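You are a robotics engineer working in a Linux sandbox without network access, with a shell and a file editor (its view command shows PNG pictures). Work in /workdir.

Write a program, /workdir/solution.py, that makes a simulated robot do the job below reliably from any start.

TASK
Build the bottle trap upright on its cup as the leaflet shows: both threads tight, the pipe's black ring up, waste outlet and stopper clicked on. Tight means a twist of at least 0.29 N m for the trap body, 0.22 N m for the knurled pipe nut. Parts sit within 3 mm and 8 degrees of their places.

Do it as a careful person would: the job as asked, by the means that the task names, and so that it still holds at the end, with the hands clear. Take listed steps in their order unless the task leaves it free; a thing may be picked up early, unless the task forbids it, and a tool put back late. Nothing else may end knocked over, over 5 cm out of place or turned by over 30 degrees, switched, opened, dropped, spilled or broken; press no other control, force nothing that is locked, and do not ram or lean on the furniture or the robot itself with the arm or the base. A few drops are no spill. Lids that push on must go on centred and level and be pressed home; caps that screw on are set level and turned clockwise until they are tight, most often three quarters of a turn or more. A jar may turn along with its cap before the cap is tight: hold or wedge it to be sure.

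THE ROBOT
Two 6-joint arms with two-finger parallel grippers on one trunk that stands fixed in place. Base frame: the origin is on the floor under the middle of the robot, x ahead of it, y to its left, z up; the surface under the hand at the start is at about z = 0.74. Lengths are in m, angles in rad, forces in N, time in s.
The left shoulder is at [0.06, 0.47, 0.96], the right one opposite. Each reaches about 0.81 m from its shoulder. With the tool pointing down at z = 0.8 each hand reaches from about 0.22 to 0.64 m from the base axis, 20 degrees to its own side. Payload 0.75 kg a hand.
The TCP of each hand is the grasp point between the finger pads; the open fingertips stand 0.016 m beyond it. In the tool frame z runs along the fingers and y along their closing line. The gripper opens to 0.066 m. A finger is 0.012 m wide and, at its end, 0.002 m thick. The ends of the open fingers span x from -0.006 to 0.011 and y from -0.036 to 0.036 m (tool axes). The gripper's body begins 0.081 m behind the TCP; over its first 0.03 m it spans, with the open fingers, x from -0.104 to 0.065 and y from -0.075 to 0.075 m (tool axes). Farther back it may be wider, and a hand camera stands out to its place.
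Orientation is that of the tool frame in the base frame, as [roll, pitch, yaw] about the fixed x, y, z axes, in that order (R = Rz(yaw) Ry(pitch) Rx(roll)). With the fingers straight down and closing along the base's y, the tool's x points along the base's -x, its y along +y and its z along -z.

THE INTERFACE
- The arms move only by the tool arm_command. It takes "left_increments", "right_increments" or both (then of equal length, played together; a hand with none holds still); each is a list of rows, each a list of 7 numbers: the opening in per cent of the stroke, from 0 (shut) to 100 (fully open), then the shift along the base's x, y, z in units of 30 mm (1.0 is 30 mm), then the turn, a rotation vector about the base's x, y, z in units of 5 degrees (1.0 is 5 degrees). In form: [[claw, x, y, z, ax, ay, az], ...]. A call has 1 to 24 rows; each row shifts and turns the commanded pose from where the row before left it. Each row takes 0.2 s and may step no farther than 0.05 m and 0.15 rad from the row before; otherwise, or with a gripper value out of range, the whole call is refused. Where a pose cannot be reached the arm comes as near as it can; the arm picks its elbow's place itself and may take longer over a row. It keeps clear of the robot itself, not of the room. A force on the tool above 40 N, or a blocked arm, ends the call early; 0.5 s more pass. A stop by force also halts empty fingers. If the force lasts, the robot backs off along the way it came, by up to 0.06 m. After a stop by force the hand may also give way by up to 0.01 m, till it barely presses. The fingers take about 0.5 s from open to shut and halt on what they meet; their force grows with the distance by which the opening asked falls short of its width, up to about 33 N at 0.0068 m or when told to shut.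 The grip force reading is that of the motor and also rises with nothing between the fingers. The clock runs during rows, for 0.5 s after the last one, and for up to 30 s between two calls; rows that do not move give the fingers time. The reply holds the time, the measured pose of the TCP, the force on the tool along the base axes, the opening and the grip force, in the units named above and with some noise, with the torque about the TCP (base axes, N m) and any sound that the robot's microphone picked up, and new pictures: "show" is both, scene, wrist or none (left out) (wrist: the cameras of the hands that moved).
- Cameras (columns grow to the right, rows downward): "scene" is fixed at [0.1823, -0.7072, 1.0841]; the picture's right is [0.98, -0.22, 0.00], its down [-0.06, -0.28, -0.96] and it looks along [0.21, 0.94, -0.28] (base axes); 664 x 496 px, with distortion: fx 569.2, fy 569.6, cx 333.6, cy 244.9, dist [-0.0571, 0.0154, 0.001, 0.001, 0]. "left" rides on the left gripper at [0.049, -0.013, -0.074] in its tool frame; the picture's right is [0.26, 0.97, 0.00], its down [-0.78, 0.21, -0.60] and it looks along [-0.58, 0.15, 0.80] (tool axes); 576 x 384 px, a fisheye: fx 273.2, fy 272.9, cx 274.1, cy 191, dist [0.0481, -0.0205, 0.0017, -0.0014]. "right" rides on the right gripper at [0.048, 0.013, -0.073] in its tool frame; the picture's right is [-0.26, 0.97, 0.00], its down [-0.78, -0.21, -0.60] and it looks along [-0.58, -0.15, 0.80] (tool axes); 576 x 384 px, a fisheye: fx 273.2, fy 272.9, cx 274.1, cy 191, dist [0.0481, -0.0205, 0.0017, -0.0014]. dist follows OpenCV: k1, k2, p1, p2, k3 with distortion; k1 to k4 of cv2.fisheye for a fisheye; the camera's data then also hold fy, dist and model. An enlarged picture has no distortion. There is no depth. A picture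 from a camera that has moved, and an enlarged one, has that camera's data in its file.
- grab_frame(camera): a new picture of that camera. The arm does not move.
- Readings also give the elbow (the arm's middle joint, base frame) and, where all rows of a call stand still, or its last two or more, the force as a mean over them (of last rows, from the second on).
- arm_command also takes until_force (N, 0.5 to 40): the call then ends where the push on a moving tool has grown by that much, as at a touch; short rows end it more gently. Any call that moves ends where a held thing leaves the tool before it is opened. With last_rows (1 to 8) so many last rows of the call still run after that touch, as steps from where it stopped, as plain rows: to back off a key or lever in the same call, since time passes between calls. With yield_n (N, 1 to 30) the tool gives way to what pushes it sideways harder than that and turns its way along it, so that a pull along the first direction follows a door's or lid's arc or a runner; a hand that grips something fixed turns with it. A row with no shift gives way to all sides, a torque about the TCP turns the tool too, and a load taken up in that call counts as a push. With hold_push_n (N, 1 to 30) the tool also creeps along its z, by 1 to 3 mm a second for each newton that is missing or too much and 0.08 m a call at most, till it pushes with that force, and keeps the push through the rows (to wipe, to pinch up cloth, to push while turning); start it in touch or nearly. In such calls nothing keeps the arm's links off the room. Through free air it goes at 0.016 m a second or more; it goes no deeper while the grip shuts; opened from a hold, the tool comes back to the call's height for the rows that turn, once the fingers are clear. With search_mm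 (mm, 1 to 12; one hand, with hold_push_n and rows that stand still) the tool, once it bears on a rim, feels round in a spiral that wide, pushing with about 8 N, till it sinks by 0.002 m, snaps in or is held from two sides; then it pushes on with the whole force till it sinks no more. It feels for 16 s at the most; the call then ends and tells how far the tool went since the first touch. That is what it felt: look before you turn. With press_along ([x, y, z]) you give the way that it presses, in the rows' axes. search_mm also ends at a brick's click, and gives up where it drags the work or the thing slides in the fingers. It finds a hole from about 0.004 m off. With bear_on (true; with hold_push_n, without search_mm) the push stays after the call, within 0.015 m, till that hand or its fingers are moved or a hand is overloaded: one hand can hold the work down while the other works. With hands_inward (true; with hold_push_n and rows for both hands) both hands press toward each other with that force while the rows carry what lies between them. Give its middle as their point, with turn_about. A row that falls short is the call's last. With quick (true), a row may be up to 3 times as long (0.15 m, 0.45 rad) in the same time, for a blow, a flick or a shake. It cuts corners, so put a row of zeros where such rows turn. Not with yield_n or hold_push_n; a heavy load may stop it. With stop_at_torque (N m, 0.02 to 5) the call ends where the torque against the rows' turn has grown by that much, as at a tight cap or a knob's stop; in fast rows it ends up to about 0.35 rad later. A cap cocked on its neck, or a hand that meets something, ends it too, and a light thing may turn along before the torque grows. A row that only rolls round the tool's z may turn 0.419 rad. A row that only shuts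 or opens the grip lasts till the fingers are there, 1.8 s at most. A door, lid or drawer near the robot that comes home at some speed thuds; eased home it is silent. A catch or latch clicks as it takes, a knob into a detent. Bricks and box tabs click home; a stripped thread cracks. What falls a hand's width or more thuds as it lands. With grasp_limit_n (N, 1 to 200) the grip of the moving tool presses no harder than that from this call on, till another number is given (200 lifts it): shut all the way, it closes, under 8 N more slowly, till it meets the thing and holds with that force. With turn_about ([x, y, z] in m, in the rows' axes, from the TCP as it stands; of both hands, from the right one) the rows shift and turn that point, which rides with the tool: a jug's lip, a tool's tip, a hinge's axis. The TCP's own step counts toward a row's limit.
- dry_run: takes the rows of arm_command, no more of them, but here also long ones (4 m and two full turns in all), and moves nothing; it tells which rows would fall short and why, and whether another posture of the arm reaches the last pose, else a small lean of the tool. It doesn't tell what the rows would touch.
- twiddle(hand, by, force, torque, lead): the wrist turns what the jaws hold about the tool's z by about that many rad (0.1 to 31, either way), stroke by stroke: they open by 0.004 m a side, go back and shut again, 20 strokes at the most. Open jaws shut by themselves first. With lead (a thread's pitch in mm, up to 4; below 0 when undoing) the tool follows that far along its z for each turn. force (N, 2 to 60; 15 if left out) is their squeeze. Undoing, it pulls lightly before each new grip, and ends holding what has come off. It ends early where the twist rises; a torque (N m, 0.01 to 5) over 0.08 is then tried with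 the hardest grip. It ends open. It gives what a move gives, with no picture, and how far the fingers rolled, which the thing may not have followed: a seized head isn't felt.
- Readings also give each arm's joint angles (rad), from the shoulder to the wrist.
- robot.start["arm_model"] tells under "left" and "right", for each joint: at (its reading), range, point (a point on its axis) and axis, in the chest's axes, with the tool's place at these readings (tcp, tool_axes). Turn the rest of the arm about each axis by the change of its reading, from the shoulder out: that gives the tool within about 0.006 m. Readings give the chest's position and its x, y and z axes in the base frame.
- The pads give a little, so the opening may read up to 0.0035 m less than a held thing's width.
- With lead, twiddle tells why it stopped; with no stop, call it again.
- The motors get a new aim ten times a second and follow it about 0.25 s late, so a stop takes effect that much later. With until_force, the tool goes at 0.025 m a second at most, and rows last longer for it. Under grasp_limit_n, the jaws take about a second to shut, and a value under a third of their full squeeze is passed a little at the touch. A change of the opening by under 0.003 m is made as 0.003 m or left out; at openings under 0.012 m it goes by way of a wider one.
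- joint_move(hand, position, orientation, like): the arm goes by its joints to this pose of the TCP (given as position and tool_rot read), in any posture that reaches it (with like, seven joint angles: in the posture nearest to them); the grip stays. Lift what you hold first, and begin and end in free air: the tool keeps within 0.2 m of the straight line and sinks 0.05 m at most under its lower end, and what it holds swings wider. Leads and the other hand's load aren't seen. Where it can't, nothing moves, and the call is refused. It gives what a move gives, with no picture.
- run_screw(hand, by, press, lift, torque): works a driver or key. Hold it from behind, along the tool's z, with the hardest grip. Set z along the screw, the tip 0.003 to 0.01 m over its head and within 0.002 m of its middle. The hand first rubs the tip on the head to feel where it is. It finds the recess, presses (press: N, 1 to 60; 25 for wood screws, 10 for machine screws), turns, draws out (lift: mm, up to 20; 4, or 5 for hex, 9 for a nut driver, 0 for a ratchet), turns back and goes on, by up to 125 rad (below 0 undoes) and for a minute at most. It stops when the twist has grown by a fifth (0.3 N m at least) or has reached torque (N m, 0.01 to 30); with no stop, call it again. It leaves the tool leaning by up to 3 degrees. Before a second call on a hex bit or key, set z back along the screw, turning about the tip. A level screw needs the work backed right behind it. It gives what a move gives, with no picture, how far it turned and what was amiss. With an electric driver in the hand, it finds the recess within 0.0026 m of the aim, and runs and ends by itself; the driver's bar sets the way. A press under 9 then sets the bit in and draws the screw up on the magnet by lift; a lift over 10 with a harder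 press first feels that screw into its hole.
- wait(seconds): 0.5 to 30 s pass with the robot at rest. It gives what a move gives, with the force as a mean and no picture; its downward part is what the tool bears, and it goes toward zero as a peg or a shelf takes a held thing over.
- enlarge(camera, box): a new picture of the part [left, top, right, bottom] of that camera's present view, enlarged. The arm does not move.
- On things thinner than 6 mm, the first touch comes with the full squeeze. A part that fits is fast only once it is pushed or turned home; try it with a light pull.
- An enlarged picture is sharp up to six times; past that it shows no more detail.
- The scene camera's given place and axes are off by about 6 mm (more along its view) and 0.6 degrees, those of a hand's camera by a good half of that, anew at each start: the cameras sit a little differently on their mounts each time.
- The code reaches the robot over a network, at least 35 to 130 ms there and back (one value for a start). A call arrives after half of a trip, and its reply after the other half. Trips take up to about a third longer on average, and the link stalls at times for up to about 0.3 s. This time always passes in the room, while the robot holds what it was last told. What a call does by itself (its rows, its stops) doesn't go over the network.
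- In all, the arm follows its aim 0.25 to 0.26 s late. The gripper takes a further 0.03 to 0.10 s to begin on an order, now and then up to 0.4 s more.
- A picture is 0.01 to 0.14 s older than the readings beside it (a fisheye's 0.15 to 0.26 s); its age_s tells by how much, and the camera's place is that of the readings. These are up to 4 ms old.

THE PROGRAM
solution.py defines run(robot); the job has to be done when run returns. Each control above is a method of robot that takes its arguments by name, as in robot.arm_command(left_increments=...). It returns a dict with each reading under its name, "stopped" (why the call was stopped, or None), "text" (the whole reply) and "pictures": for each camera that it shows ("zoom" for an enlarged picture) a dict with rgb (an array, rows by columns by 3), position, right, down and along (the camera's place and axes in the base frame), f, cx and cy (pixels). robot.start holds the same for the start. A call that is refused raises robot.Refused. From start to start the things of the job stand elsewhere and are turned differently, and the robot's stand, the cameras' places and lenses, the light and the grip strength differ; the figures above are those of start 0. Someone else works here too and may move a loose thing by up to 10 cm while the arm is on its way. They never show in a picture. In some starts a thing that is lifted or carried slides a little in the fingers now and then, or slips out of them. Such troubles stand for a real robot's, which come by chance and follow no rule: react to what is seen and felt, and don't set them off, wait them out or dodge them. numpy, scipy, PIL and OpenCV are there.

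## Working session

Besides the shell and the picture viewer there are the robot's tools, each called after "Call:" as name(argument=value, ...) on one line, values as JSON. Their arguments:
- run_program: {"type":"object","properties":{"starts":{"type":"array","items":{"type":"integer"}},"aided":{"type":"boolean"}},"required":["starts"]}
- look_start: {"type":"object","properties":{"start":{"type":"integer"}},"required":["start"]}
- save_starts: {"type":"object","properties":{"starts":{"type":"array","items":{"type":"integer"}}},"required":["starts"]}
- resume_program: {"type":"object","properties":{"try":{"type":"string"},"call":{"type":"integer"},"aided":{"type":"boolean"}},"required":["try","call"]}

Start 0 reads:
t: 0.0
left_position: [0.3442, 0.0759, 1.0328]
left_tool_rot: [3.126, -0.01, 3.138]
left_force: [-0.7, 0.3, 0.2]
left_moment: [0.03, 0.01, -0.01]
left_finger_gap: 0.066
left_grasp_force: 0.2
left_joint angles: [0.946, 0.48, 0.0, 0.976, 0.0, 1.703, 0.941]
left_elbow: [0.172, 0.3151, 1.1982]
right_position: [0.3198, -0.1493, 1.0498]
right_tool_rot: [-3.131, -0.01, -3.136]
right_force: [0.5, 0.4, -0.8]
right_moment: [-0.02, 0.0, -0.04]
right_finger_gap: 0.066
right_grasp_force: 0.1
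right_joint angles: [0.89, 0.192, 0.0, 1.358, 0.002, 1.607, 0.883]
right_elbow: [0.1331, -0.38, 1.2428]
chest position: [-0.0002, 0.0001, 0.9599]
chest axes: [[1.0, 0.0, 0.0], [0.0, 1.0, 0.0], [0.0, 0.0, 1.0]]
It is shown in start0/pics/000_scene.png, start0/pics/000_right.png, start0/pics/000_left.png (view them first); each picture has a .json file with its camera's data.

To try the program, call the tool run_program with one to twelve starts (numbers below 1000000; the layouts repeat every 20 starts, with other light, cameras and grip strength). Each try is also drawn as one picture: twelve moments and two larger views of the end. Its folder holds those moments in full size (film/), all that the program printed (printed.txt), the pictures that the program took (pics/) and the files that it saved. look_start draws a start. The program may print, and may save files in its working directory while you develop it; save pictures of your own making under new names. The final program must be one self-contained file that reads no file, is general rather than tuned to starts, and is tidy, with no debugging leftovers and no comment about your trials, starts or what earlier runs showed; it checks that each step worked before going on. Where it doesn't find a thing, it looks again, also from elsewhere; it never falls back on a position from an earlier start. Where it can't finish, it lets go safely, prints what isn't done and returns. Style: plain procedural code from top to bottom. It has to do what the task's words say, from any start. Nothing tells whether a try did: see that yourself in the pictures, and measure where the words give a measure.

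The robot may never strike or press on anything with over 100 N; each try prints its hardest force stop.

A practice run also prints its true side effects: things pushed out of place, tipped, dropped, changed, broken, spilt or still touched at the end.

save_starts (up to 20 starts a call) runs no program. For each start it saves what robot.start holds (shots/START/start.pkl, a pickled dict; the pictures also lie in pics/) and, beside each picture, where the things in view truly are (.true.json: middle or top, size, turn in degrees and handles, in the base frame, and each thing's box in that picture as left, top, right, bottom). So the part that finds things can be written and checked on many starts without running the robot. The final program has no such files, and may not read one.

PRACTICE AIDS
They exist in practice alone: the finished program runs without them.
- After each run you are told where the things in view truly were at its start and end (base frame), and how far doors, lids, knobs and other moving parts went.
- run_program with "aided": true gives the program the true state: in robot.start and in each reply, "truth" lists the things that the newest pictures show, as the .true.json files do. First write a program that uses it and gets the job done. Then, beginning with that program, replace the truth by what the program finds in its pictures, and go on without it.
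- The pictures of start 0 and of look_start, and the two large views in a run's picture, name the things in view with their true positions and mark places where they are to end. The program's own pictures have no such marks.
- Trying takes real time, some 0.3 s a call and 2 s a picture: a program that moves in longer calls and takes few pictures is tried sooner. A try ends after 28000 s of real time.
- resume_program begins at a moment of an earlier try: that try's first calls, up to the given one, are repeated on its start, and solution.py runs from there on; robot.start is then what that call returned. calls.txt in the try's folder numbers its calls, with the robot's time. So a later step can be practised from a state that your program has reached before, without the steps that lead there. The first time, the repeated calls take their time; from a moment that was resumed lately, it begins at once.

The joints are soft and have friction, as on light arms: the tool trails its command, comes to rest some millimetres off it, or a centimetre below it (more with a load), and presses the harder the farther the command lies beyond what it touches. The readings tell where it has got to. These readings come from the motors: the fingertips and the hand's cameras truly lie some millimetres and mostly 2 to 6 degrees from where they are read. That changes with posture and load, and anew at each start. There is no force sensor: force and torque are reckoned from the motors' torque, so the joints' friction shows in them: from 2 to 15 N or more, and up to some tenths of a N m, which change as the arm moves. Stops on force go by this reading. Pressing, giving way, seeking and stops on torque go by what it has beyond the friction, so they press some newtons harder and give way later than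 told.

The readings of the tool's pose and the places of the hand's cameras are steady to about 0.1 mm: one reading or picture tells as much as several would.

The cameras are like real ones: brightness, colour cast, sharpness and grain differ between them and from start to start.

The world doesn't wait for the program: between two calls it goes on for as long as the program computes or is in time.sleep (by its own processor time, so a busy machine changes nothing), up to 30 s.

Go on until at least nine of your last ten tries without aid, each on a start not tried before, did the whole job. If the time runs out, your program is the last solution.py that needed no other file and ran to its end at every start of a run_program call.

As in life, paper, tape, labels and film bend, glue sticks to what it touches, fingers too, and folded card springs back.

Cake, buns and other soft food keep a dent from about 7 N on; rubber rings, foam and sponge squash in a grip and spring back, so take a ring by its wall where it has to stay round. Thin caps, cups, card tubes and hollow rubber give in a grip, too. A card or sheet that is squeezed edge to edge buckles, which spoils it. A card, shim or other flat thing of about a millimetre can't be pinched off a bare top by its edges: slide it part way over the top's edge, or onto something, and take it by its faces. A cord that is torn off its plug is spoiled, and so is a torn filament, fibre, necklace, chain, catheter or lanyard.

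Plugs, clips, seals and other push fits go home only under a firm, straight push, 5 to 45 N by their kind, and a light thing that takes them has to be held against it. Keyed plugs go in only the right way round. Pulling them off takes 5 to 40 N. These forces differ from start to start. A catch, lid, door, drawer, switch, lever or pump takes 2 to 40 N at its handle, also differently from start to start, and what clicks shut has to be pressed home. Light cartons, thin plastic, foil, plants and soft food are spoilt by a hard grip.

```bash
cd /workdir && ls -laR . | head -50 && cat start0/pics/*.json; nproc; free -g; python3 -V; pip list 2>/dev/null
```

```text
.:
total 16
drwxr-xr-x  4 agent agent 4096 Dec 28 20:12 .
drwxr-xr-x 22 root  root  4096 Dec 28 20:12 ..
drwxr-xr-x  2 agent agent 4096 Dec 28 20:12 pics
drwxr-xr-x  3 agent agent 4096 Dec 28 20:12 start0

./pics:
total 8
drwxr-xr-x 2 agent agent 4096 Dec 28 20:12 .
drwxr-xr-x 4 agent agent 4096 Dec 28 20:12 ..

./start0:
total 12
drwxr-xr-x 3 agent agent 4096 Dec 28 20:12 .
drwxr-xr-x 4 agent agent 4096 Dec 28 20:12 ..
drwxr-xr-x 2 agent agent 4096 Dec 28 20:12 pics

./start0/pics:
total 1172
drwxr-xr-x 2 agent agent   4096 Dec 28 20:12 .
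drwxr-xr-x 3 agent agent   4096 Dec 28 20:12 ..
-rw-r--r-- 1 agent agent    272 Jan  1  1970 000_left.json
-rw-r--r-- 1 agent agent 295135 Jan  1  1970 000_left.png
-rw-r--r-- 1 agent agent    276 Jan  1  1970 000_right.json
-rw-r--r-- 1 agent agent 315237 Jan  1  1970 000_right.png
-rw-r--r-- 1 agent agent    274 Jan  1  1970 000_scene.json
-rw-r--r-- 1 agent agent 561538 Jan  1  1970 000_scene.png
{"position": [0.2965, 0.0606, 1.107], "right": [-0.2517, 0.9676, 0.0181], "down": [0.783, 0.1927, 0.5914], "along": [0.5688, 0.1631, -0.8062], "f": 273.2, "cx": 274.1, "cy": 191.0, "fy": 272.9, "dist": [0.0481, -0.0205, 0.0017, -0.0014], "model": "fisheye", "age_s": 0.23}{"position": [0.273, -0.1362, 1.1237], "right": [0.2517, 0.9678, -0.0111], "down": [0.7829, -0.1968, 0.5903], "along": [0.569, -0.1572, -0.8071], "f": 273.2, "cx": 274.1, "cy": 191.0, "fy": 272.9, "dist": [0.0481, -0.0205, 0.0017, -0.0014], "model": "fisheye", "age_s": 0.221}{"position": [0.1823, -0.7072, 1.0841], "right": [0.9764, -0.2158, 0.0], "down": [-0.0613, -0.2773, -0.9588], "along": [0.2069, 0.9363, -0.284], "f": 569.2, "cx": 333.6, "cy": 244.9, "fy": 569.6, "dist": [-0.0571, 0.0154, 0.001, 0.001, 0], "model": "radial", "age_s": 0.038}2
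               total        used        free      shared  buff/cache   available
Mem:               3           0           3           0           0           3
Swap:              0           0           0
Python 3.13.15
```

View /workdir/start0/pics/000_scene.png

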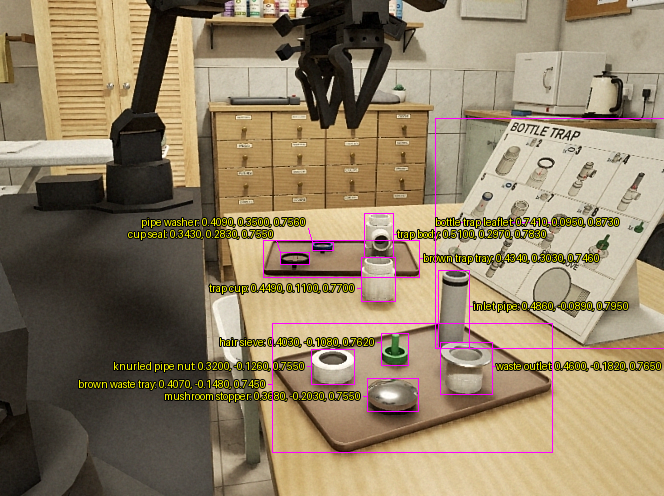

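View /workdir/start0/pics/000_right.png

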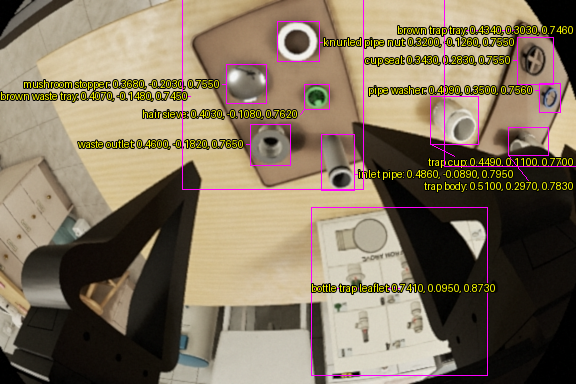

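View /workdir/start0/pics/000_left.png

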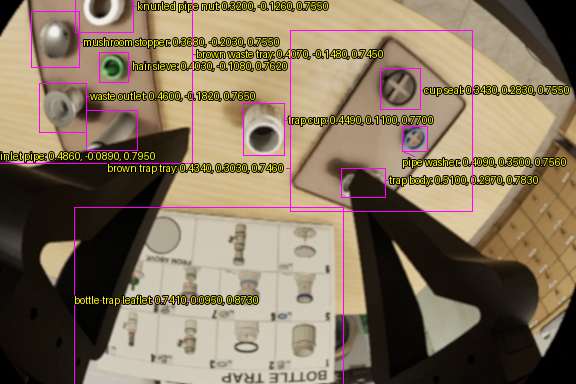

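Call:
save_starts(starts=[0,1,2,3,4,5,6,7,8,9,10,11,12,13,14,15,16,17,18,19])

```text
shots/0: start.pkl, pics/000_scene.true.json, pics/000_right.true.json, pics/000_left.true.json
shots/1: start.pkl, pics/000_scene.true.json, pics/000_right.true.json, pics/000_left.true.json
shots/2: start.pkl, pics/000_scene.true.json, pics/000_right.true.json, pics/000_left.true.json
shots/3: start.pkl, pics/000_scene.true.json, pics/000_right.true.json, pics/000_left.true.json
shots/4: start.pkl, pics/000_scene.true.json, pics/000_right.true.json, pics/000_left.true.json
shots/5: start.pkl, pics/000_scene.true.json, pics/000_right.true.json, pics/000_left.true.json
shots/6: start.pkl, pics/000_scene.true.json, pics/000_right.true.json, pics/000_left.true.json
shots/7: start.pkl, pics/000_scene.true.json, pics/000_right.true.json, pics/000_left.true.json
shots/8: start.pkl, pics/000_scene.true.json, pics/000_right.true.json, pics/000_left.true.json
shots/9: start.pkl, pics/000_scene.true.json, pics/000_right.true.json, pics/000_left.true.json
shots/10: start.pkl, pics/000_scene.true.json, pics/000_right.true.json, pics/000_left.true.json
shots/11: start.pkl, pics/000_scene.true.json, pics/000_right.true.json, pics/000_left.true.json
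shots/12: start.pkl, pics/000_scene.true.json, pics/000_right.true.json, pics/000_left.true.json
shots/13: start.pkl, pics/000_scene.true.json, pics/000_right.true.json, pics/000_left.true.json
shots/14: start.pkl, pics/000_scene.true.json, pics/000_right.true.json, pics/000_left.true.json
shots/15: start.pkl, pics/000_scene.true.json, pics/000_right.true.json, pics/000_left.true.json
shots/16: start.pkl, pics/000_scene.true.json, pics/000_right.true.json, pics/000_left.true.json
shots/17: start.pkl, pics/000_scene.true.json, pics/000_right.true.json, pics/000_left.true.json
shots/18: start.pkl, pics/000_scene.true.json, pics/000_right.true.json, pics/000_left.true.json
shots/19: start.pkl, pics/000_scene.true.json, pics/000_right.true.json, pics/000_left.true.json
```

```bash
cd /workdir && ls -R shots | head -30; cat shots/0/pics/*scene.true.json; python3 -c "
import numpy, scipy, cv2, PIL; print(numpy.__version__, scipy.__version__, cv2.__version__, PIL.__version__)"; python3 -c "import matplotlib; print(matplotlib.__version__)"; python3 -c "import torch"; python3 -c "import sklearn"; which gcc g++ cc
```

```text
shots:
0
1
10
11
12
13
14
15
16
17
18
19
2
3
4
5
6
7
8
9

shots/0:
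pics
start.pkl

shots/0/pics:
000_left.json
000_left.png
000_left.true.json
{"time_s": 0.0, "things": [{"name": "trap cup", "centre": [0.449, 0.11, 0.77], "size": [0.053, 0.053, 0.06], "yaw": -66.0, "tilt": 0, "foot_top_z": [0.74, 0.8], "box": [361, 257, 395, 301]}, {"name": "cup seal", "centre": [0.343, 0.283, 0.755], "size": [0.053, 0.053, 0.005], "yaw": -103.0, "tilt": 0, "foot_top_z": [0.753, 0.758], "box": [280, 252, 309, 264]}, {"name": "inlet pipe", "centre": [0.486, -0.089, 0.795], "size": [0.031, 0.031, 0.1], "yaw": -78.0, "tilt": 0, "foot_top_z": [0.745, 0.845], "box": [438, 270, 469, 348]}, {"name": "pipe washer", "centre": [0.409, 0.35, 0.756], "size": [0.039, 0.039, 0.006], "yaw": -103.0, "tilt": 0, "foot_top_z": [0.753, 0.759], "box": [312, 242, 333, 250]}, {"name": "hair sieve", "centre": [0.403, -0.108, 0.762], "size": [0.031, 0.031, 0.034], "yaw": -78.0, "tilt": 0, "foot_top_z": [0.745, 0.779], "box": [381, 333, 408, 365]}, {"name": "trap body", "centre": [0.51, 0.297, 0.783], "size": [0.083, 0.054, 0.076], "yaw": -103.0, "tilt": 0, "foot_top_z": [0.745, 0.821], "box": [364, 213, 393, 257]}, {"name": "knurled pipe nut", "centre": [0.32, -0.126, 0.755], "size": [0.049, 0.049, 0.02], "yaw": -78.0, "tilt": 0, "foot_top_z": [0.745, 0.765], "box": [311, 349, 354, 384]}, {"name": "waste outlet", "centre": [0.46, -0.182, 0.765], "size": [0.056, 0.056, 0.04], "yaw": -78.0, "tilt": 0, "foot_top_z": [0.745, 0.785], "box": [440, 342, 492, 394]}, {"name": "mushroom stopper", "centre": [0.368, -0.203, 0.755], "size": [0.054, 0.054, 0.019], "yaw": -78.0, "tilt": 0, "foot_top_z": [0.745, 0.764], "box": [367, 378, 418, 411]}, {"name": "brown waste tray", "centre": [0.407, -0.148, 0.745], "size": [0.19, 0.28, 0.011], "yaw": -78.0, "tilt": 0, "foot_top_z": [0.74, 0.751],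 "box": [272, 323, 552, 452]}, {"name": "brown trap tray", "centre": [0.434, 0.303, 0.746], "size": [0.19, 0.28, 0.013], "yaw": -103.0, "tilt": 0, "foot_top_z": [0.74, 0.753], "box": [263, 240, 419, 277]}, {"name": "bottle trap leaflet", "centre": [0.741, 0.095, 0.873], "size": [0.42, 0.193, 0.265], "yaw": -85.0, "tilt": 0, "foot_top_z": [0.74, 1.005], "box": [435, 118, 673, 348]}]}2.3.5 1.16.1 4.12.0 12.3.0Traceback (most recent call last):
  File "<string>", line 1, in <module>
    import matplotlib; print(matplotlib.__version__)
    ^^^^^^^^^^^^^^^^^
ModuleNotFoundError: No module named 'matplotlib'
Traceback (most recent call last):
  File "<string>", line 1, in <module>
    import torch
ModuleNotFoundError: No module named 'torch'
Traceback (most recent call last):
  File "<string>", line 1, in <module>
    import sklearn
ModuleNotFoundError: No module named 'sklearn'
which: no gcc in (/usr/local/sbin:/usr/local/bin:/usr/sbin:/usr/bin:/sbin:/bin)
which: no g++ in (/usr/local/sbin:/usr/local/bin:/usr/sbin:/usr/bin:/sbin:/bin)
which: no cc in (/usr/local/sbin:/usr/local/bin:/usr/sbin:/usr/bin:/sbin:/bin)
```

```bash
cd /workdir && python3 -c "
import pickle, json
s=pickle.load(open('shots/0/start.pkl','rb'))
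for k,v in s.items():
    if k=='pictures':
        for c,p in v.items(): print(c,{a:(b if a!='rgb' else b.shape) for a,b in p.items()})
    else: print(k,repr(v))
for i in range(20):
    t=json.load(open(f'shots/{i}/pics/000_scene.true.json'))
    print(i)
    for th in t['things']: print('   ',th['name'].ljust(20),th['centre'],th['size'],th['yaw'],th['tilt'],th['foot_top_z'])
"

```

```text
stopped None
text 't: 0.0\nleft_position: [0.3442, 0.0759, 1.0328]\nleft_tool_rot: [3.126, -0.01, 3.138]\nleft_force: [-0.7, 0.3, 0.2]\nleft_moment: [0.03, 0.01, -0.01]\nleft_finger_gap: 0.066\nleft_grasp_force: 0.2\nleft_joint angles: [0.946, 0.48, 0.0, 0.976, 0.0, 1.703, 0.941]\nleft_elbow: [0.172, 0.3151, 1.1982]\nright_position: [0.3198, -0.1493, 1.0498]\nright_tool_rot: [-3.131, -0.01, -3.136]\nright_force: [0.5, 0.4, -0.8]\nright_moment: [-0.02, 0.0, -0.04]\nright_finger_gap: 0.066\nright_grasp_force: 0.1\nright_joint angles: [0.89, 0.192, 0.0, 1.358, 0.002, 1.607, 0.883]\nright_elbow: [0.1331, -0.38, 1.2428]\nchest position: [-0.0002, 0.0001, 0.9599]\nchest axes: [[1.0, 0.0, 0.0], [0.0, 1.0, 0.0], [0.0, 0.0, 1.0]]'
t 0.0
left_position [0.3442, 0.0759, 1.0328]
left_tool_rot [3.126, -0.01, 3.138]
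left_force [-0.7, 0.3, 0.2]
left_moment [0.03, 0.01, -0.01]
left_finger_gap 0.066
left_grasp_force 0.2
left_joint angles [0.946, 0.48, 0.0, 0.976, 0.0, 1.703, 0.941]
left_elbow [0.172, 0.3151, 1.1982]
right_position [0.3198, -0.1493, 1.0498]
right_tool_rot [-3.131, -0.01, -3.136]
right_force [0.5, 0.4, -0.8]
right_moment [-0.02, 0.0, -0.04]
right_finger_gap 0.066
right_grasp_force 0.1
right_joint angles [0.89, 0.192, 0.0, 1.358, 0.002, 1.607, 0.883]
right_elbow [0.1331, -0.38, 1.2428]
chest position [-0.0002, 0.0001, 0.9599]
chest axes [[1.0, 0.0, 0.0], [0.0, 1.0, 0.0], [0.0, 0.0, 1.0]]
scene {'position': array([ 0.1823, -0.7072,  1.0841]), 'right': array([ 0.9764, -0.2158,  0.    ]), 'down': array([-0.0613, -0.2773, -0.9588]), 'along': array([ 0.2069,  0.9363, -0.284 ]), 'f': 569.2, 'cx': 333.6, 'cy': 244.9, 'fy': 569.6, 'dist': array([-0.0571,  0.0154,  0.001 ,  0.001 ,  0.    ]), 'model': 'radial', 'age_s': 0.038, 'rgb': (496, 664, 3)}
right {'position': array([ 0.273 , -0.1362,  1.1237]), 'right': array([ 0.2517,  0.9678, -0.0111]), 'down': array([ 0.7829, -0.1968,  0.5903]), 'along': array([ 0.569 , -0.1572, -0.8071]), 'f': 273.2, 'cx': 274.1, 'cy': 191.0, 'fy': 272.9, 'dist': array([ 0.0481, -0.0205,  0.0017, -0.0014]), 'model': 'fisheye', 'age_s': 0.221, 'rgb': (384, 576, 3)}
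left {'position': array([0.2965, 0.0606, 1.107 ]), 'right': array([-0.2517,  0.9676,  0.0181]), 'down': array([0.783 , 0.1927, 0.5914]), 'along': array([ 0.5688,  0.1631, -0.8062]), 'f': 273.2, 'cx': 274.1, 'cy': 191.0, 'fy': 272.9, 'dist': array([ 0.0481, -0.0205,  0.0017, -0.0014]), 'model': 'fisheye', 'age_s': 0.23, 'rgb': (384, 576, 3)}
arm_model {'left': {'at': [0.94562, 0.48084, 0.0, 0.97634, 0.0, 1.70344, 0.94108], 'range': [[-3.05433, 3.05433], [-1.81514, 1.22173], [0.0, 0.0], [0.03491, 3.10669], [-3.05433, 3.05433], [-1.8326, 2.19911], [-3.05433, 3.05433]], 'point': [[0.06, 0.47, -0.048], [0.06, 0.47, 0.0], [0.06, 0.47, 0.0], [0.1721, 0.3147, 0.2385], [0.2884, 0.1535, 0.2611], [0.3465, 0.073, 0.2725], [0.3453, 0.0746, 0.1678]], 'axis': [[0.0, 0.0, -1.0], [0.8109, 0.5852, 0.0], [0.0, 0.0, 0.0], [0.8109, 0.5852, 0.0], [-0.5814, 0.8057, -0.1135], [0.8109, 0.5852, 0.0], [0.0111, -0.0153, 0.9998]], 'slides': [False, False, False, False, False, False, False], 'tcp': [0.3444, 0.076, 0.0728], 'tool_axes': [[-0.9999, 0.0037, 0.0103], [0.0039, 0.9999, 0.0153], [-0.0103, 0.0153, -0.9998]]}, 'right': {'at': [0.88942, 0.19199, 0.0, 1.35734, 0.00227, 1.60658, 0.88366], 'range': [[-3.05433, 3.05433], [-1.81514, 1.22173], [0.0, 0.0], [0.03491, 3.10669], [-3.05433, 3.05433], [-1.8326, 2.19911], [-3.05433, 3.05433]], 'point': [[0.06, -0.47, -0.048], [0.06, -0.47, 0.0], [0.06, -0.47, 0.0], [0.1329, -0.3801, 0.2831], [0.2588, -0.2249, 0.2874], [0.3218, -0.1472, 0.2896], [0.3207, -0.1482, 0.1848]], 'axis': [[0.0, 0.0, 1.0], [-0.7767, 0.6299, 0.0], [0.0, 0.0, 0.0], [-0.7767, 0.6299, 0.0], [0.6298, 0.7765, 0.0214], [-0.7767, 0.6299, 0.0022], [-0.0108, -0.0098, -0.9999]], 'slides': [False, False, False, False, False, False, False], 'tcp': [0.3197, -0.1492, 0.0898], 'tool_axes': [[-0.9999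, -0.005, 0.01], [-0.0051, 0.9999, -0.0098], [-0.01, -0.0098, -0.9999]]}}
0
    trap cup             [0.449, 0.11, 0.77] [0.053, 0.053, 0.06] -66.0 0 [0.74, 0.8]
    cup seal             [0.343, 0.283, 0.755] [0.053, 0.053, 0.005] -103.0 0 [0.753, 0.758]
    inlet pipe           [0.486, -0.089, 0.795] [0.031, 0.031, 0.1] -78.0 0 [0.745, 0.845]
    pipe washer          [0.409, 0.35, 0.756] [0.039, 0.039, 0.006] -103.0 0 [0.753, 0.759]
    hair sieve           [0.403, -0.108, 0.762] [0.031, 0.031, 0.034] -78.0 0 [0.745, 0.779]
    trap body            [0.51, 0.297, 0.783] [0.083, 0.054, 0.076] -103.0 0 [0.745, 0.821]
    knurled pipe nut     [0.32, -0.126, 0.755] [0.049, 0.049, 0.02] -78.0 0 [0.745, 0.765]
    waste outlet         [0.46, -0.182, 0.765] [0.056, 0.056, 0.04] -78.0 0 [0.745, 0.785]
    mushroom stopper     [0.368, -0.203, 0.755] [0.054, 0.054, 0.019] -78.0 0 [0.745, 0.764]
    brown waste tray     [0.407, -0.148, 0.745] [0.19, 0.28, 0.011] -78.0 0 [0.74, 0.751]
    brown trap tray      [0.434, 0.303, 0.746] [0.19, 0.28, 0.013] -103.0 0 [0.74, 0.753]
    bottle trap leaflet  [0.741, 0.095, 0.873] [0.42, 0.193, 0.265] -85.0 0 [0.74, 1.005]
1
    trap cup             [0.39, 0.247, 0.77] [0.053, 0.053, 0.06] -69.0 0 [0.74, 0.8]
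    cup seal             [0.297, 0.415, 0.755] [0.053, 0.053, 0.005] -95.0 0 [0.753, 0.758]
    inlet pipe           [0.453, 0.041, 0.795] [0.031, 0.031, 0.1] -95.0 0 [0.745, 0.845]
    pipe washer          [0.354, 0.491, 0.756] [0.039, 0.039, 0.006] -95.0 0 [0.753, 0.759]
    hair sieve           [0.368, 0.048, 0.762] [0.031, 0.031, 0.034] -95.0 0 [0.745, 0.779]
    trap body            [0.461, 0.452, 0.783] [0.083, 0.054, 0.076] -95.0 0 [0.745, 0.821]
    knurled pipe nut     [0.284, 0.056, 0.755] [0.049, 0.049, 0.02] -95.0 0 [0.745, 0.765]
    waste outlet         [0.401, -0.04, 0.765] [0.056, 0.056, 0.04] -95.0 0 [0.745, 0.785]
    mushroom stopper     [0.306, -0.031, 0.755] [0.054, 0.054, 0.019] -95.0 0 [0.745, 0.764]
    brown waste tray     [0.36, 0.009, 0.745] [0.19, 0.28, 0.011] -95.0 0 [0.74, 0.751]
    brown trap tray      [0.385, 0.448, 0.746] [0.19, 0.28, 0.013] -95.0 0 [0.74, 0.753]
    bottle trap leaflet  [0.681, 0.163, 0.873] [0.42, 0.193, 0.265] -91.0 0 [0.74, 1.005]
2
    trap cup             [0.438, 0.161, 0.77] [0.053, 0.053, 0.06] -81.0 0 [0.74, 0.8]
    cup seal             [0.318, 0.302, 0.755] [0.053, 0.053, 0.005] -85.0 0 [0.753, 0.758]
    inlet pipe           [0.51, -0.047, 0.795] [0.031, 0.031, 0.1] -91.0 0 [0.745, 0.845]
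    pipe washer          [0.361, 0.386, 0.756] [0.039, 0.039, 0.006] -85.0 0 [0.753, 0.759]
    hair sieve           [0.425, -0.046, 0.762] [0.031, 0.031, 0.034] -91.0 0 [0.745, 0.779]
    trap body            [0.473, 0.366, 0.783] [0.083, 0.054, 0.076] -85.0 0 [0.745, 0.821]
    knurled pipe nut     [0.34, -0.045, 0.755] [0.049, 0.049, 0.02] -91.0 0 [0.745, 0.765]
    waste outlet         [0.464, -0.131, 0.765] [0.056, 0.056, 0.04] -91.0 0 [0.745, 0.785]
    mushroom stopper     [0.369, -0.13, 0.755] [0.054, 0.054, 0.019] -91.0 0 [0.745, 0.764]
    brown waste tray     [0.419, -0.086, 0.745] [0.19, 0.28, 0.011] -91.0 0 [0.74, 0.751]
    brown trap tray      [0.399, 0.349, 0.746] [0.19, 0.28, 0.013] -85.0 0 [0.74, 0.753]
    bottle trap leaflet  [0.703, 0.066, 0.873] [0.42, 0.193, 0.265] -81.0 0 [0.74, 1.005]
3
    trap cup             [0.379, 0.116, 0.77] [0.053, 0.053, 0.06] -109.0 0 [0.74, 0.8]
    cup seal             [0.289, 0.32, 0.755] [0.053, 0.053, 0.005] -95.0 0 [0.753, 0.758]
    inlet pipe           [0.465, -0.056, 0.795] [0.031, 0.031, 0.1] -90.0 0 [0.745, 0.845]
    pipe washer          [0.347, 0.395, 0.756] [0.039, 0.039, 0.006] -95.0 0 [0.753, 0.759]
    hair sieve           [0.38, -0.056, 0.762] [0.031, 0.031, 0.034] -90.0 0 [0.745, 0.779]
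    trap body            [0.453, 0.356, 0.783] [0.083, 0.054, 0.076] -95.0 0 [0.745, 0.821]
    knurled pipe nut     [0.295, -0.056, 0.755] [0.049, 0.049, 0.02] -90.0 0 [0.745, 0.765]
    waste outlet         [0.419, -0.141, 0.765] [0.056, 0.056, 0.04] -90.0 0 [0.745, 0.785]
    mushroom stopper     [0.324, -0.141, 0.755] [0.054, 0.054, 0.019] -90.0 0 [0.745, 0.764]
    brown waste tray     [0.375, -0.096, 0.745] [0.19, 0.28, 0.011] -90.0 0 [0.74, 0.751]
    brown trap tray      [0.378, 0.352, 0.746] [0.19, 0.28, 0.013] -95.0 0 [0.74, 0.753]
    bottle trap leaflet  [0.655, 0.131, 0.873] [0.42, 0.193, 0.265] -94.0 0 [0.74, 1.005]
4
    trap cup             [0.471, 0.198, 0.77] [0.053, 0.053, 0.06] -105.0 0 [0.74, 0.8]
    cup seal             [0.328, 0.361, 0.755] [0.053, 0.053, 0.005] -90.0 0 [0.753, 0.758]
    inlet pipe           [0.491, -0.02, 0.795] [0.031, 0.031, 0.1] -91.0 0 [0.745, 0.845]
    pipe washer          [0.378, 0.441, 0.756] [0.039, 0.039, 0.006] -90.0 0 [0.753, 0.759]
    hair sieve           [0.406, -0.018, 0.762] [0.031, 0.031, 0.034] -91.0 0 [0.745, 0.779]
    trap body            [0.488, 0.412, 0.783] [0.083, 0.054, 0.076] -90.0 0 [0.745, 0.821]
    knurled pipe nut     [0.321, -0.016, 0.755] [0.049, 0.049, 0.02] -91.0 0 [0.745, 0.765]
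    waste outlet         [0.444, -0.104, 0.765] [0.056, 0.056, 0.04] -91.0 0 [0.745, 0.785]
    mushroom stopper     [0.349, -0.102, 0.755] [0.054, 0.054, 0.019] -91.0 0 [0.745, 0.764]
    brown waste tray     [0.4, -0.058, 0.745] [0.19, 0.28, 0.011] -91.0 0 [0.74, 0.751]
5
    trap cup             [0.413, 0.019, 0.77] [0.053, 0.053, 0.06] -123.0 0 [0.74, 0.8]
    cup seal             [0.282, 0.209, 0.755] [0.053, 0.053, 0.005] -88.0 0 [0.753, 0.758]
    inlet pipe           [0.456, -0.145, 0.795] [0.031, 0.031, 0.1] -87.0 0 [0.745, 0.845]
    pipe washer          [0.329, 0.291, 0.756] [0.039, 0.039, 0.006] -88.0 0 [0.753, 0.759]
    hair sieve           [0.371, -0.148, 0.762] [0.031, 0.031, 0.034] -87.0 0 [0.745, 0.779]
    trap body            [0.44, 0.265, 0.783] [0.083, 0.054, 0.076] -88.0 0 [0.745, 0.821]
    knurled pipe nut     [0.287, -0.152, 0.755] [0.049, 0.049, 0.02] -87.0 0 [0.745, 0.765]
    waste outlet         [0.415, -0.232, 0.765] [0.056, 0.056, 0.04] -87.0 0 [0.745, 0.785]
    mushroom stopper     [0.32, -0.236, 0.755] [0.054, 0.054, 0.019] -87.0 0 [0.745, 0.764]
    brown trap tray      [0.365, 0.252, 0.746] [0.19, 0.28, 0.013] -88.0 0 [0.74, 0.753]
    brown waste tray     [0.368, -0.189, 0.745] [0.19, 0.28, 0.011] -87.0 0 [0.74, 0.751]
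    bottle trap leaflet  [0.648, -0.014, 0.873] [0.42, 0.193, 0.265] -92.0 0 [0.74, 1.005]
6
    trap cup             [0.371, 0.116, 0.77] [0.053, 0.053, 0.06] -103.0 0 [0.74, 0.8]
    cup seal             [0.292, 0.266, 0.755] [0.053, 0.053, 0.005] -91.0 0 [0.753, 0.758]
    inlet pipe           [0.448, -0.119, 0.795] [0.031, 0.031, 0.1] -85.0 0 [0.745, 0.845]
    pipe washer          [0.344, 0.345, 0.756] [0.039, 0.039, 0.006] -91.0 0 [0.753, 0.759]
    hair sieve           [0.363, -0.126, 0.762] [0.031, 0.031, 0.034] -85.0 0 [0.745, 0.779]
    trap body            [0.453, 0.314, 0.783] [0.083, 0.054, 0.076] -91.0 0 [0.745, 0.821]
    knurled pipe nut     [0.279, -0.134, 0.755] [0.049, 0.049, 0.02] -85.0 0 [0.745, 0.765]
    waste outlet         [0.41, -0.208, 0.765] [0.056, 0.056, 0.04] -85.0 0 [0.745, 0.785]
    mushroom stopper     [0.316, -0.216, 0.755] [0.054, 0.054, 0.019] -85.0 0 [0.745, 0.764]
    brown waste tray     [0.362, -0.167, 0.745] [0.19, 0.28, 0.011] -85.0 0 [0.74, 0.751]
    brown trap tray      [0.378, 0.305, 0.746] [0.19, 0.28, 0.013] -91.0 0 [0.74, 0.753]
    bottle trap leaflet  [0.676, 0.147, 0.873] [0.42, 0.193, 0.265] -84.0 0 [0.74, 1.005]
7
    trap cup             [0.458, 0.254, 0.77] [0.053, 0.053, 0.06] -92.0 0 [0.74, 0.8]
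    cup seal             [0.346, 0.41, 0.755] [0.053, 0.053, 0.005] -91.0 0 [0.753, 0.758]
    inlet pipe           [0.5, 0.055, 0.795] [0.031, 0.031, 0.1] -80.0 0 [0.745, 0.845]
    pipe washer          [0.398, 0.488, 0.756] [0.039, 0.039, 0.006] -91.0 0 [0.753, 0.759]
    hair sieve           [0.416, 0.04, 0.762] [0.031, 0.031, 0.034] -80.0 0 [0.745, 0.779]
    trap body            [0.507, 0.456, 0.783] [0.083, 0.054, 0.076] -91.0 0 [0.745, 0.821]
    knurled pipe nut     [0.333, 0.025, 0.755] [0.049, 0.049, 0.02] -80.0 0 [0.745, 0.765]
    waste outlet         [0.471, -0.037, 0.765] [0.056, 0.056, 0.04] -80.0 0 [0.745, 0.785]
    mushroom stopper     [0.377, -0.054, 0.755] [0.054, 0.054, 0.019] -80.0 0 [0.745, 0.764]
    brown waste tray     [0.418, -0.001, 0.745] [0.19, 0.28, 0.011] -80.0 0 [0.74, 0.751]
    brown trap tray      [0.431, 0.448, 0.746] [0.19, 0.28, 0.013] -91.0 0 [0.74, 0.753]
    bottle trap leaflet  [0.688, 0.265, 0.873] [0.42, 0.193, 0.265] -90.0 0 [0.74, 1.005]
8
    trap cup             [0.449, 0.159, 0.77] [0.053, 0.053, 0.06] -89.0 0 [0.74, 0.8]
    cup seal             [0.311, 0.366, 0.755] [0.053, 0.053, 0.005] -95.0 0 [0.753, 0.758]
    inlet pipe           [0.508, 0.012, 0.795] [0.031, 0.031, 0.1] -77.0 0 [0.745, 0.845]
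    pipe washer          [0.367, 0.441, 0.756] [0.039, 0.039, 0.006] -95.0 0 [0.753, 0.759]
    hair sieve           [0.425, -0.007, 0.762] [0.031, 0.031, 0.034] -77.0 0 [0.745, 0.779]
    trap body            [0.474, 0.403, 0.783] [0.083, 0.054, 0.076] -95.0 0 [0.745, 0.821]
    knurled pipe nut     [0.342, -0.025, 0.755] [0.049, 0.049, 0.02] -77.0 0 [0.745, 0.765]
    waste outlet         [0.483, -0.081, 0.765] [0.056, 0.056, 0.04] -77.0 0 [0.745, 0.785]
    mushroom stopper     [0.39, -0.102, 0.755] [0.054, 0.054, 0.019] -77.0 0 [0.745, 0.764]
    brown waste tray     [0.429, -0.047, 0.745] [0.19, 0.28, 0.011] -77.0 0 [0.74, 0.751]
    brown trap tray      [0.399, 0.399, 0.746] [0.19, 0.28, 0.013] -95.0 0 [0.74, 0.753]
    bottle trap leaflet  [0.731, 0.2, 0.873] [0.42, 0.193, 0.265] -85.0 0 [0.74, 1.005]
9
    trap cup             [0.455, 0.123, 0.77] [0.053, 0.053, 0.06] -110.0 0 [0.74, 0.8]
    cup seal             [0.316, 0.313, 0.755] [0.053, 0.053, 0.005] -90.0 0 [0.753, 0.758]
    inlet pipe           [0.509, -0.081, 0.795] [0.031, 0.031, 0.1] -100.0 0 [0.745, 0.845]
    pipe washer          [0.367, 0.393, 0.756] [0.039, 0.039, 0.006] -90.0 0 [0.753, 0.759]
    hair sieve           [0.425, -0.067, 0.762] [0.031, 0.031, 0.034] -100.0 0 [0.745, 0.779]
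    trap body            [0.477, 0.363, 0.783] [0.083, 0.054, 0.076] -90.0 0 [0.745, 0.821]
    knurled pipe nut     [0.341, -0.052, 0.755] [0.049, 0.049, 0.02] -100.0 0 [0.745, 0.765]
    waste outlet         [0.45, -0.157, 0.765] [0.056, 0.056, 0.04] -100.0 0 [0.745, 0.785]
    mushroom stopper     [0.356, -0.141, 0.755] [0.054, 0.054, 0.019] -100.0 0 [0.745, 0.764]
    brown waste tray     [0.413, -0.105, 0.745] [0.19, 0.28, 0.011] -100.0 0 [0.74, 0.751]
    brown trap tray      [0.402, 0.353, 0.746] [0.19, 0.28, 0.013] -90.0 0 [0.74, 0.753]
10
    trap cup             [0.416, 0.237, 0.77] [0.053, 0.053, 0.06] -103.0 0 [0.74, 0.8]
    cup seal             [0.335, 0.432, 0.755] [0.053, 0.053, 0.005] -96.0 0 [0.753, 0.758]
    inlet pipe           [0.518, 0.03, 0.795] [0.031, 0.031, 0.1] -92.0 0 [0.745, 0.845]
    pipe washer          [0.393, 0.506, 0.756] [0.039, 0.039, 0.006] -96.0 0 [0.753, 0.759]
    hair sieve           [0.433, 0.034, 0.762] [0.031, 0.031, 0.034] -92.0 0 [0.745, 0.779]
    trap body            [0.499, 0.464, 0.783] [0.083, 0.054, 0.076] -96.0 0 [0.745, 0.821]
    knurled pipe nut     [0.348, 0.037, 0.755] [0.049, 0.049, 0.02] -92.0 0 [0.745, 0.765]
    waste outlet         [0.47, -0.053, 0.765] [0.056, 0.056, 0.04] -92.0 0 [0.745, 0.785]
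    mushroom stopper     [0.375, -0.049, 0.755] [0.054, 0.054, 0.019] -92.0 0 [0.745, 0.764]
    brown waste tray     [0.427, -0.006, 0.745] [0.19, 0.28, 0.011] -92.0 0 [0.74, 0.751]
    brown trap tray      [0.424, 0.462, 0.746] [0.19, 0.28, 0.013] -96.0 0 [0.74, 0.753]
11
    trap cup             [0.405, 0.213, 0.77] [0.053, 0.053, 0.06] -73.0 0 [0.74, 0.8]
    cup seal             [0.304, 0.437, 0.755] [0.053, 0.053, 0.005] -97.0 0 [0.753, 0.758]
    inlet pipe           [0.463, 0.02, 0.795] [0.031, 0.031, 0.1] -111.0 0 [0.745, 0.845]
    pipe washer          [0.362, 0.511, 0.756] [0.039, 0.039, 0.006] -97.0 0 [0.753, 0.759]
    hair sieve           [0.383, 0.049, 0.762] [0.031, 0.031, 0.034] -111.0 0 [0.745, 0.779]
    trap body            [0.468, 0.469, 0.783] [0.083, 0.054, 0.076] -97.0 0 [0.745, 0.821]
    knurled pipe nut     [0.304, 0.079, 0.755] [0.049, 0.049, 0.02] -111.0 0 [0.745, 0.765]
    waste outlet         [0.391, -0.044, 0.765] [0.056, 0.056, 0.04] -111.0 0 [0.745, 0.785]
    mushroom stopper     [0.302, -0.011, 0.755] [0.054, 0.054, 0.019] -111.0 0 [0.745, 0.764]
    brown trap tray      [0.393, 0.467, 0.746] [0.19, 0.28, 0.013] -97.0 0 [0.74, 0.753]
    bottle trap leaflet  [0.685, 0.179, 0.873] [0.42, 0.193, 0.265] -82.0 0 [0.74, 1.005]
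    brown waste tray     [0.364, 0.014, 0.745] [0.19, 0.28, 0.011] -111.0 0 [0.74, 0.751]
12
    trap cup             [0.43, 0.139, 0.77] [0.053, 0.053, 0.06] -83.0 0 [0.74, 0.8]
    cup seal             [0.315, 0.337, 0.755] [0.053, 0.053, 0.005] -99.0 0 [0.753, 0.758]
    inlet pipe           [0.5, -0.074, 0.795] [0.031, 0.031, 0.1] -99.0 0 [0.745, 0.845]
    pipe washer          [0.377, 0.408, 0.756] [0.039, 0.039, 0.006] -99.0 0 [0.753, 0.759]
    hair sieve           [0.416, -0.062, 0.762] [0.031, 0.031, 0.034] -99.0 0 [0.745, 0.779]
    trap body            [0.481, 0.362, 0.783] [0.083, 0.054, 0.076] -99.0 0 [0.745, 0.821]
    knurled pipe nut     [0.332, -0.049, 0.755] [0.049, 0.049, 0.02] -99.0 0 [0.745, 0.765]
    waste outlet         [0.443, -0.152, 0.765] [0.056, 0.056, 0.04] -99.0 0 [0.745, 0.785]
    mushroom stopper     [0.349, -0.137, 0.755] [0.054, 0.054, 0.019] -99.0 0 [0.745, 0.764]
    brown waste tray     [0.405, -0.1, 0.745] [0.19, 0.28, 0.011] -99.0 0 [0.74, 0.751]
    brown trap tray      [0.405, 0.364, 0.746] [0.19, 0.28, 0.013] -99.0 0 [0.74, 0.753]
    bottle trap leaflet  [0.684, 0.175, 0.873] [0.42, 0.193, 0.265] -89.0 0 [0.74, 1.005]
13
    trap cup             [0.506, 0.132, 0.77] [0.053, 0.053, 0.06] -73.0 0 [0.74, 0.8]
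    cup seal             [0.411, 0.3, 0.755] [0.053, 0.053, 0.005] -85.0 0 [0.753, 0.758]
    inlet pipe           [0.538, -0.046, 0.795] [0.031, 0.031, 0.1] -80.0 0 [0.745, 0.845]
    pipe washer          [0.455, 0.384, 0.756] [0.039, 0.039, 0.006] -85.0 0 [0.753, 0.759]
    hair sieve           [0.454, -0.06, 0.762] [0.031, 0.031, 0.034] -80.0 0 [0.745, 0.779]
    trap body            [0.567, 0.363, 0.783] [0.083, 0.054, 0.076] -85.0 0 [0.745, 0.821]
    knurled pipe nut     [0.37, -0.075, 0.755] [0.049, 0.049, 0.02] -80.0 0 [0.745, 0.765]
    waste outlet         [0.508, -0.137, 0.765] [0.056, 0.056, 0.04] -80.0 0 [0.745, 0.785]
    mushroom stopper     [0.415, -0.154, 0.755] [0.054, 0.054, 0.019] -80.0 0 [0.745, 0.764]
    brown waste tray     [0.456, -0.101, 0.745] [0.19, 0.28, 0.011] -80.0 0 [0.74, 0.751]
    brown trap tray      [0.493, 0.347, 0.746] [0.19, 0.28, 0.013] -85.0 0 [0.74, 0.753]
14
    trap cup             [0.417, 0.163, 0.77] [0.053, 0.053, 0.06] -66.0 0 [0.74, 0.8]
    cup seal             [0.294, 0.388, 0.755] [0.053, 0.053, 0.005] -100.0 0 [0.753, 0.758]
    inlet pipe           [0.448, -0.011, 0.795] [0.031, 0.031, 0.1] -90.0 0 [0.745, 0.845]
    pipe washer          [0.357, 0.458, 0.756] [0.039, 0.039, 0.006] -100.0 0 [0.753, 0.759]
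    hair sieve           [0.363, -0.011, 0.762] [0.031, 0.031, 0.034] -90.0 0 [0.745, 0.779]
    trap body            [0.46, 0.41, 0.783] [0.083, 0.054, 0.076] -100.0 0 [0.745, 0.821]
    knurled pipe nut     [0.278, -0.012, 0.755] [0.049, 0.049, 0.02] -90.0 0 [0.745, 0.765]
    waste outlet         [0.403, -0.096, 0.765] [0.056, 0.056, 0.04] -90.0 0 [0.745, 0.785]
    mushroom stopper     [0.308, -0.097, 0.755] [0.054, 0.054, 0.019] -90.0 0 [0.745, 0.764]
    brown waste tray     [0.358, -0.051, 0.745] [0.19, 0.28, 0.011] -90.0 0 [0.74, 0.751]
    brown trap tray      [0.384, 0.413, 0.746] [0.19, 0.28, 0.013] -100.0 0 [0.74, 0.753]
    bottle trap leaflet  [0.674, 0.2, 0.873] [0.42, 0.193, 0.265] -88.0 0 [0.74, 1.005]
15
    trap cup             [0.377, 0.116, 0.77] [0.053, 0.053, 0.06] -60.0 0 [0.74, 0.8]
    cup seal             [0.298, 0.311, 0.755] [0.053, 0.053, 0.005] -92.0 0 [0.753, 0.758]
    inlet pipe           [0.466, -0.065, 0.795] [0.031, 0.031, 0.1] -97.0 0 [0.745, 0.845]
    pipe washer          [0.351, 0.389, 0.756] [0.039, 0.039, 0.006] -92.0 0 [0.753, 0.759]
    hair sieve           [0.382, -0.054, 0.762] [0.031, 0.031, 0.034] -97.0 0 [0.745, 0.779]
    trap body            [0.46, 0.355, 0.783] [0.083, 0.054, 0.076] -92.0 0 [0.745, 0.821]
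    knurled pipe nut     [0.297, -0.043, 0.755] [0.049, 0.049, 0.02] -97.0 0 [0.745, 0.765]
    waste outlet         [0.411, -0.143, 0.765] [0.056, 0.056, 0.04] -97.0 0 [0.745, 0.785]
    mushroom stopper     [0.316, -0.132, 0.755] [0.054, 0.054, 0.019] -97.0 0 [0.745, 0.764]
    brown trap tray      [0.385, 0.348, 0.746] [0.19, 0.28, 0.013] -92.0 0 [0.74, 0.753]
    brown waste tray     [0.372, -0.093, 0.745] [0.19, 0.28, 0.011] -97.0 0 [0.74, 0.751]
    bottle trap leaflet  [0.696, 0.169, 0.873] [0.42, 0.193, 0.265] -91.0 0 [0.74, 1.005]
16
    trap cup             [0.416, 0.066, 0.77] [0.053, 0.053, 0.06] -73.0 0 [0.74, 0.8]
    cup seal             [0.275, 0.262, 0.755] [0.053, 0.053, 0.005] -89.0 0 [0.753, 0.758]
    inlet pipe           [0.45, -0.092, 0.795] [0.031, 0.031, 0.1] -81.0 0 [0.745, 0.845]
    pipe washer          [0.324, 0.343, 0.756] [0.039, 0.039, 0.006] -89.0 0 [0.753, 0.759]
    hair sieve           [0.366, -0.105, 0.762] [0.031, 0.031, 0.034] -81.0 0 [0.745, 0.779]
    trap body            [0.434, 0.314, 0.783] [0.083, 0.054, 0.076] -89.0 0 [0.745, 0.821]
    knurled pipe nut     [0.282, -0.118, 0.755] [0.049, 0.049, 0.02] -81.0 0 [0.745, 0.765]
    waste outlet         [0.418, -0.183, 0.765] [0.056, 0.056, 0.04] -81.0 0 [0.745, 0.785]
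    mushroom stopper     [0.325, -0.198, 0.755] [0.054, 0.054, 0.019] -81.0 0 [0.745, 0.764]
    brown waste tray     [0.367, -0.145, 0.745] [0.19, 0.28, 0.011] -81.0 0 [0.74, 0.751]
    brown trap tray      [0.359, 0.303, 0.746] [0.19, 0.28, 0.013] -89.0 0 [0.74, 0.753]
    bottle trap leaflet  [0.676, 0.086, 0.873] [0.42, 0.193, 0.265] -103.0 0 [0.74, 1.005]
17
    trap cup             [0.443, 0.186, 0.77] [0.053, 0.053, 0.06] -80.0 0 [0.74, 0.8]
    cup seal             [0.314, 0.359, 0.755] [0.053, 0.053, 0.005] -86.0 0 [0.753, 0.758]
    inlet pipe           [0.499, 0.008, 0.795] [0.031, 0.031, 0.1] -88.0 0 [0.745, 0.845]
    pipe washer          [0.359, 0.442, 0.756] [0.039, 0.039, 0.006] -86.0 0 [0.753, 0.759]
    hair sieve           [0.414, 0.005, 0.762] [0.031, 0.031, 0.034] -88.0 0 [0.745, 0.779]
    trap body            [0.47, 0.42, 0.783] [0.083, 0.054, 0.076] -86.0 0 [0.745, 0.821]
    knurled pipe nut     [0.329, 0.002, 0.755] [0.049, 0.049, 0.02] -88.0 0 [0.745, 0.765]
    waste outlet         [0.457, -0.079, 0.765] [0.056, 0.056, 0.04] -88.0 0 [0.745, 0.785]
    mushroom stopper     [0.362, -0.082, 0.755] [0.054, 0.054, 0.019] -88.0 0 [0.745, 0.764]
    brown waste tray     [0.411, -0.035, 0.745] [0.19, 0.28, 0.011] -88.0 0 [0.74, 0.751]
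    brown trap tray      [0.396, 0.404, 0.746] [0.19, 0.28, 0.013] -86.0 0 [0.74, 0.753]
18
    trap cup             [0.423, 0.117, 0.77] [0.053, 0.053, 0.06] -77.0 0 [0.74, 0.8]
    cup seal             [0.296, 0.343, 0.755] [0.053, 0.053, 0.005] -99.0 0 [0.753, 0.758]
    inlet pipe           [0.447, -0.067, 0.795] [0.031, 0.031, 0.1] -99.0 0 [0.745, 0.845]
    pipe washer          [0.358, 0.413, 0.756] [0.039, 0.039, 0.006] -99.0 0 [0.753, 0.759]
    hair sieve           [0.363, -0.054, 0.762] [0.031, 0.031, 0.034] -99.0 0 [0.745, 0.779]
    trap body            [0.462, 0.367, 0.783] [0.083, 0.054, 0.076] -99.0 0 [0.745, 0.821]
    knurled pipe nut     [0.279, -0.041, 0.755] [0.049, 0.049, 0.02] -99.0 0 [0.745, 0.765]
    waste outlet         [0.39, -0.144, 0.765] [0.056, 0.056, 0.04] -99.0 0 [0.745, 0.785]
    mushroom stopper     [0.296, -0.129, 0.755] [0.054, 0.054, 0.019] -99.0 0 [0.745, 0.764]
    brown waste tray     [0.352, -0.093, 0.745] [0.19, 0.28, 0.011] -99.0 0 [0.74, 0.751]
    brown trap tray      [0.386, 0.368, 0.746] [0.19, 0.28, 0.013] -99.0 0 [0.74, 0.753]
    bottle trap leaflet  [0.688, 0.164, 0.873] [0.42, 0.193, 0.265] -82.0 0 [0.74, 1.005]
19
    trap cup             [0.421, 0.113, 0.77] [0.053, 0.053, 0.06] -74.0 0 [0.74, 0.8]
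    cup seal             [0.333, 0.288, 0.755] [0.053, 0.053, 0.005] -99.0 0 [0.753, 0.758]
    inlet pipe           [0.487, -0.127, 0.795] [0.031, 0.031, 0.1] -92.0 0 [0.745, 0.845]
    pipe washer          [0.395, 0.359, 0.756] [0.039, 0.039, 0.006] -99.0 0 [0.753, 0.759]
    hair sieve           [0.402, -0.123, 0.762] [0.031, 0.031, 0.034] -92.0 0 [0.745, 0.779]
    trap body            [0.499, 0.311, 0.783] [0.083, 0.054, 0.076] -99.0 0 [0.745, 0.821]
    knurled pipe nut     [0.317, -0.12, 0.755] [0.049, 0.049, 0.02] -92.0 0 [0.745, 0.765]
    waste outlet         [0.439, -0.21, 0.765] [0.056, 0.056, 0.04] -92.0 0 [0.745, 0.785]
    mushroom stopper     [0.344, -0.206, 0.755] [0.054, 0.054, 0.019] -92.0 0 [0.745, 0.764]
    brown waste tray     [0.396, -0.163, 0.745] [0.19, 0.28, 0.011] -92.0 0 [0.74, 0.751]
    brown trap tray      [0.423, 0.313, 0.746] [0.19, 0.28, 0.013] -99.0 0 [0.74, 0.753]
```

```bash
cd /workdir && mkdir -p view && python3 -c "
import cv2, numpy as np
for part in range(4):
    ims=[cv2.imread(f'shots/{i}/pics/000_scene.png') for i in range(part*6,min(20,part*6+6))]
    while len(ims)<6: ims.append(ims[0]*0)
    cv2.imwrite(f'view/scenes{part}.png', np.vstack([np.hstack(ims[:3]),np.hstack(ims[3:])]))
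"
cat > solution.py <<'E'
def run(robot):
    for box in ([430,100,664,350],[480,120,580,220],[560,130,664,230],[450,180,560,290],[540,200,664,320],[260,200,430,320],[290,320,510,420]):
        r=robot.enlarge(camera='scene', box=box)
        print(r['text'])
    r=robot.enlarge(camera='left', box=[120,200,350,384])
    print({k:v for k,v in r['pictures']['zoom'].items() if k!='rgb'}, r['pictures']['zoom']['rgb'].shape)
    print(r.keys())
    print(dir(robot))
E
```

```text
(no output)
```

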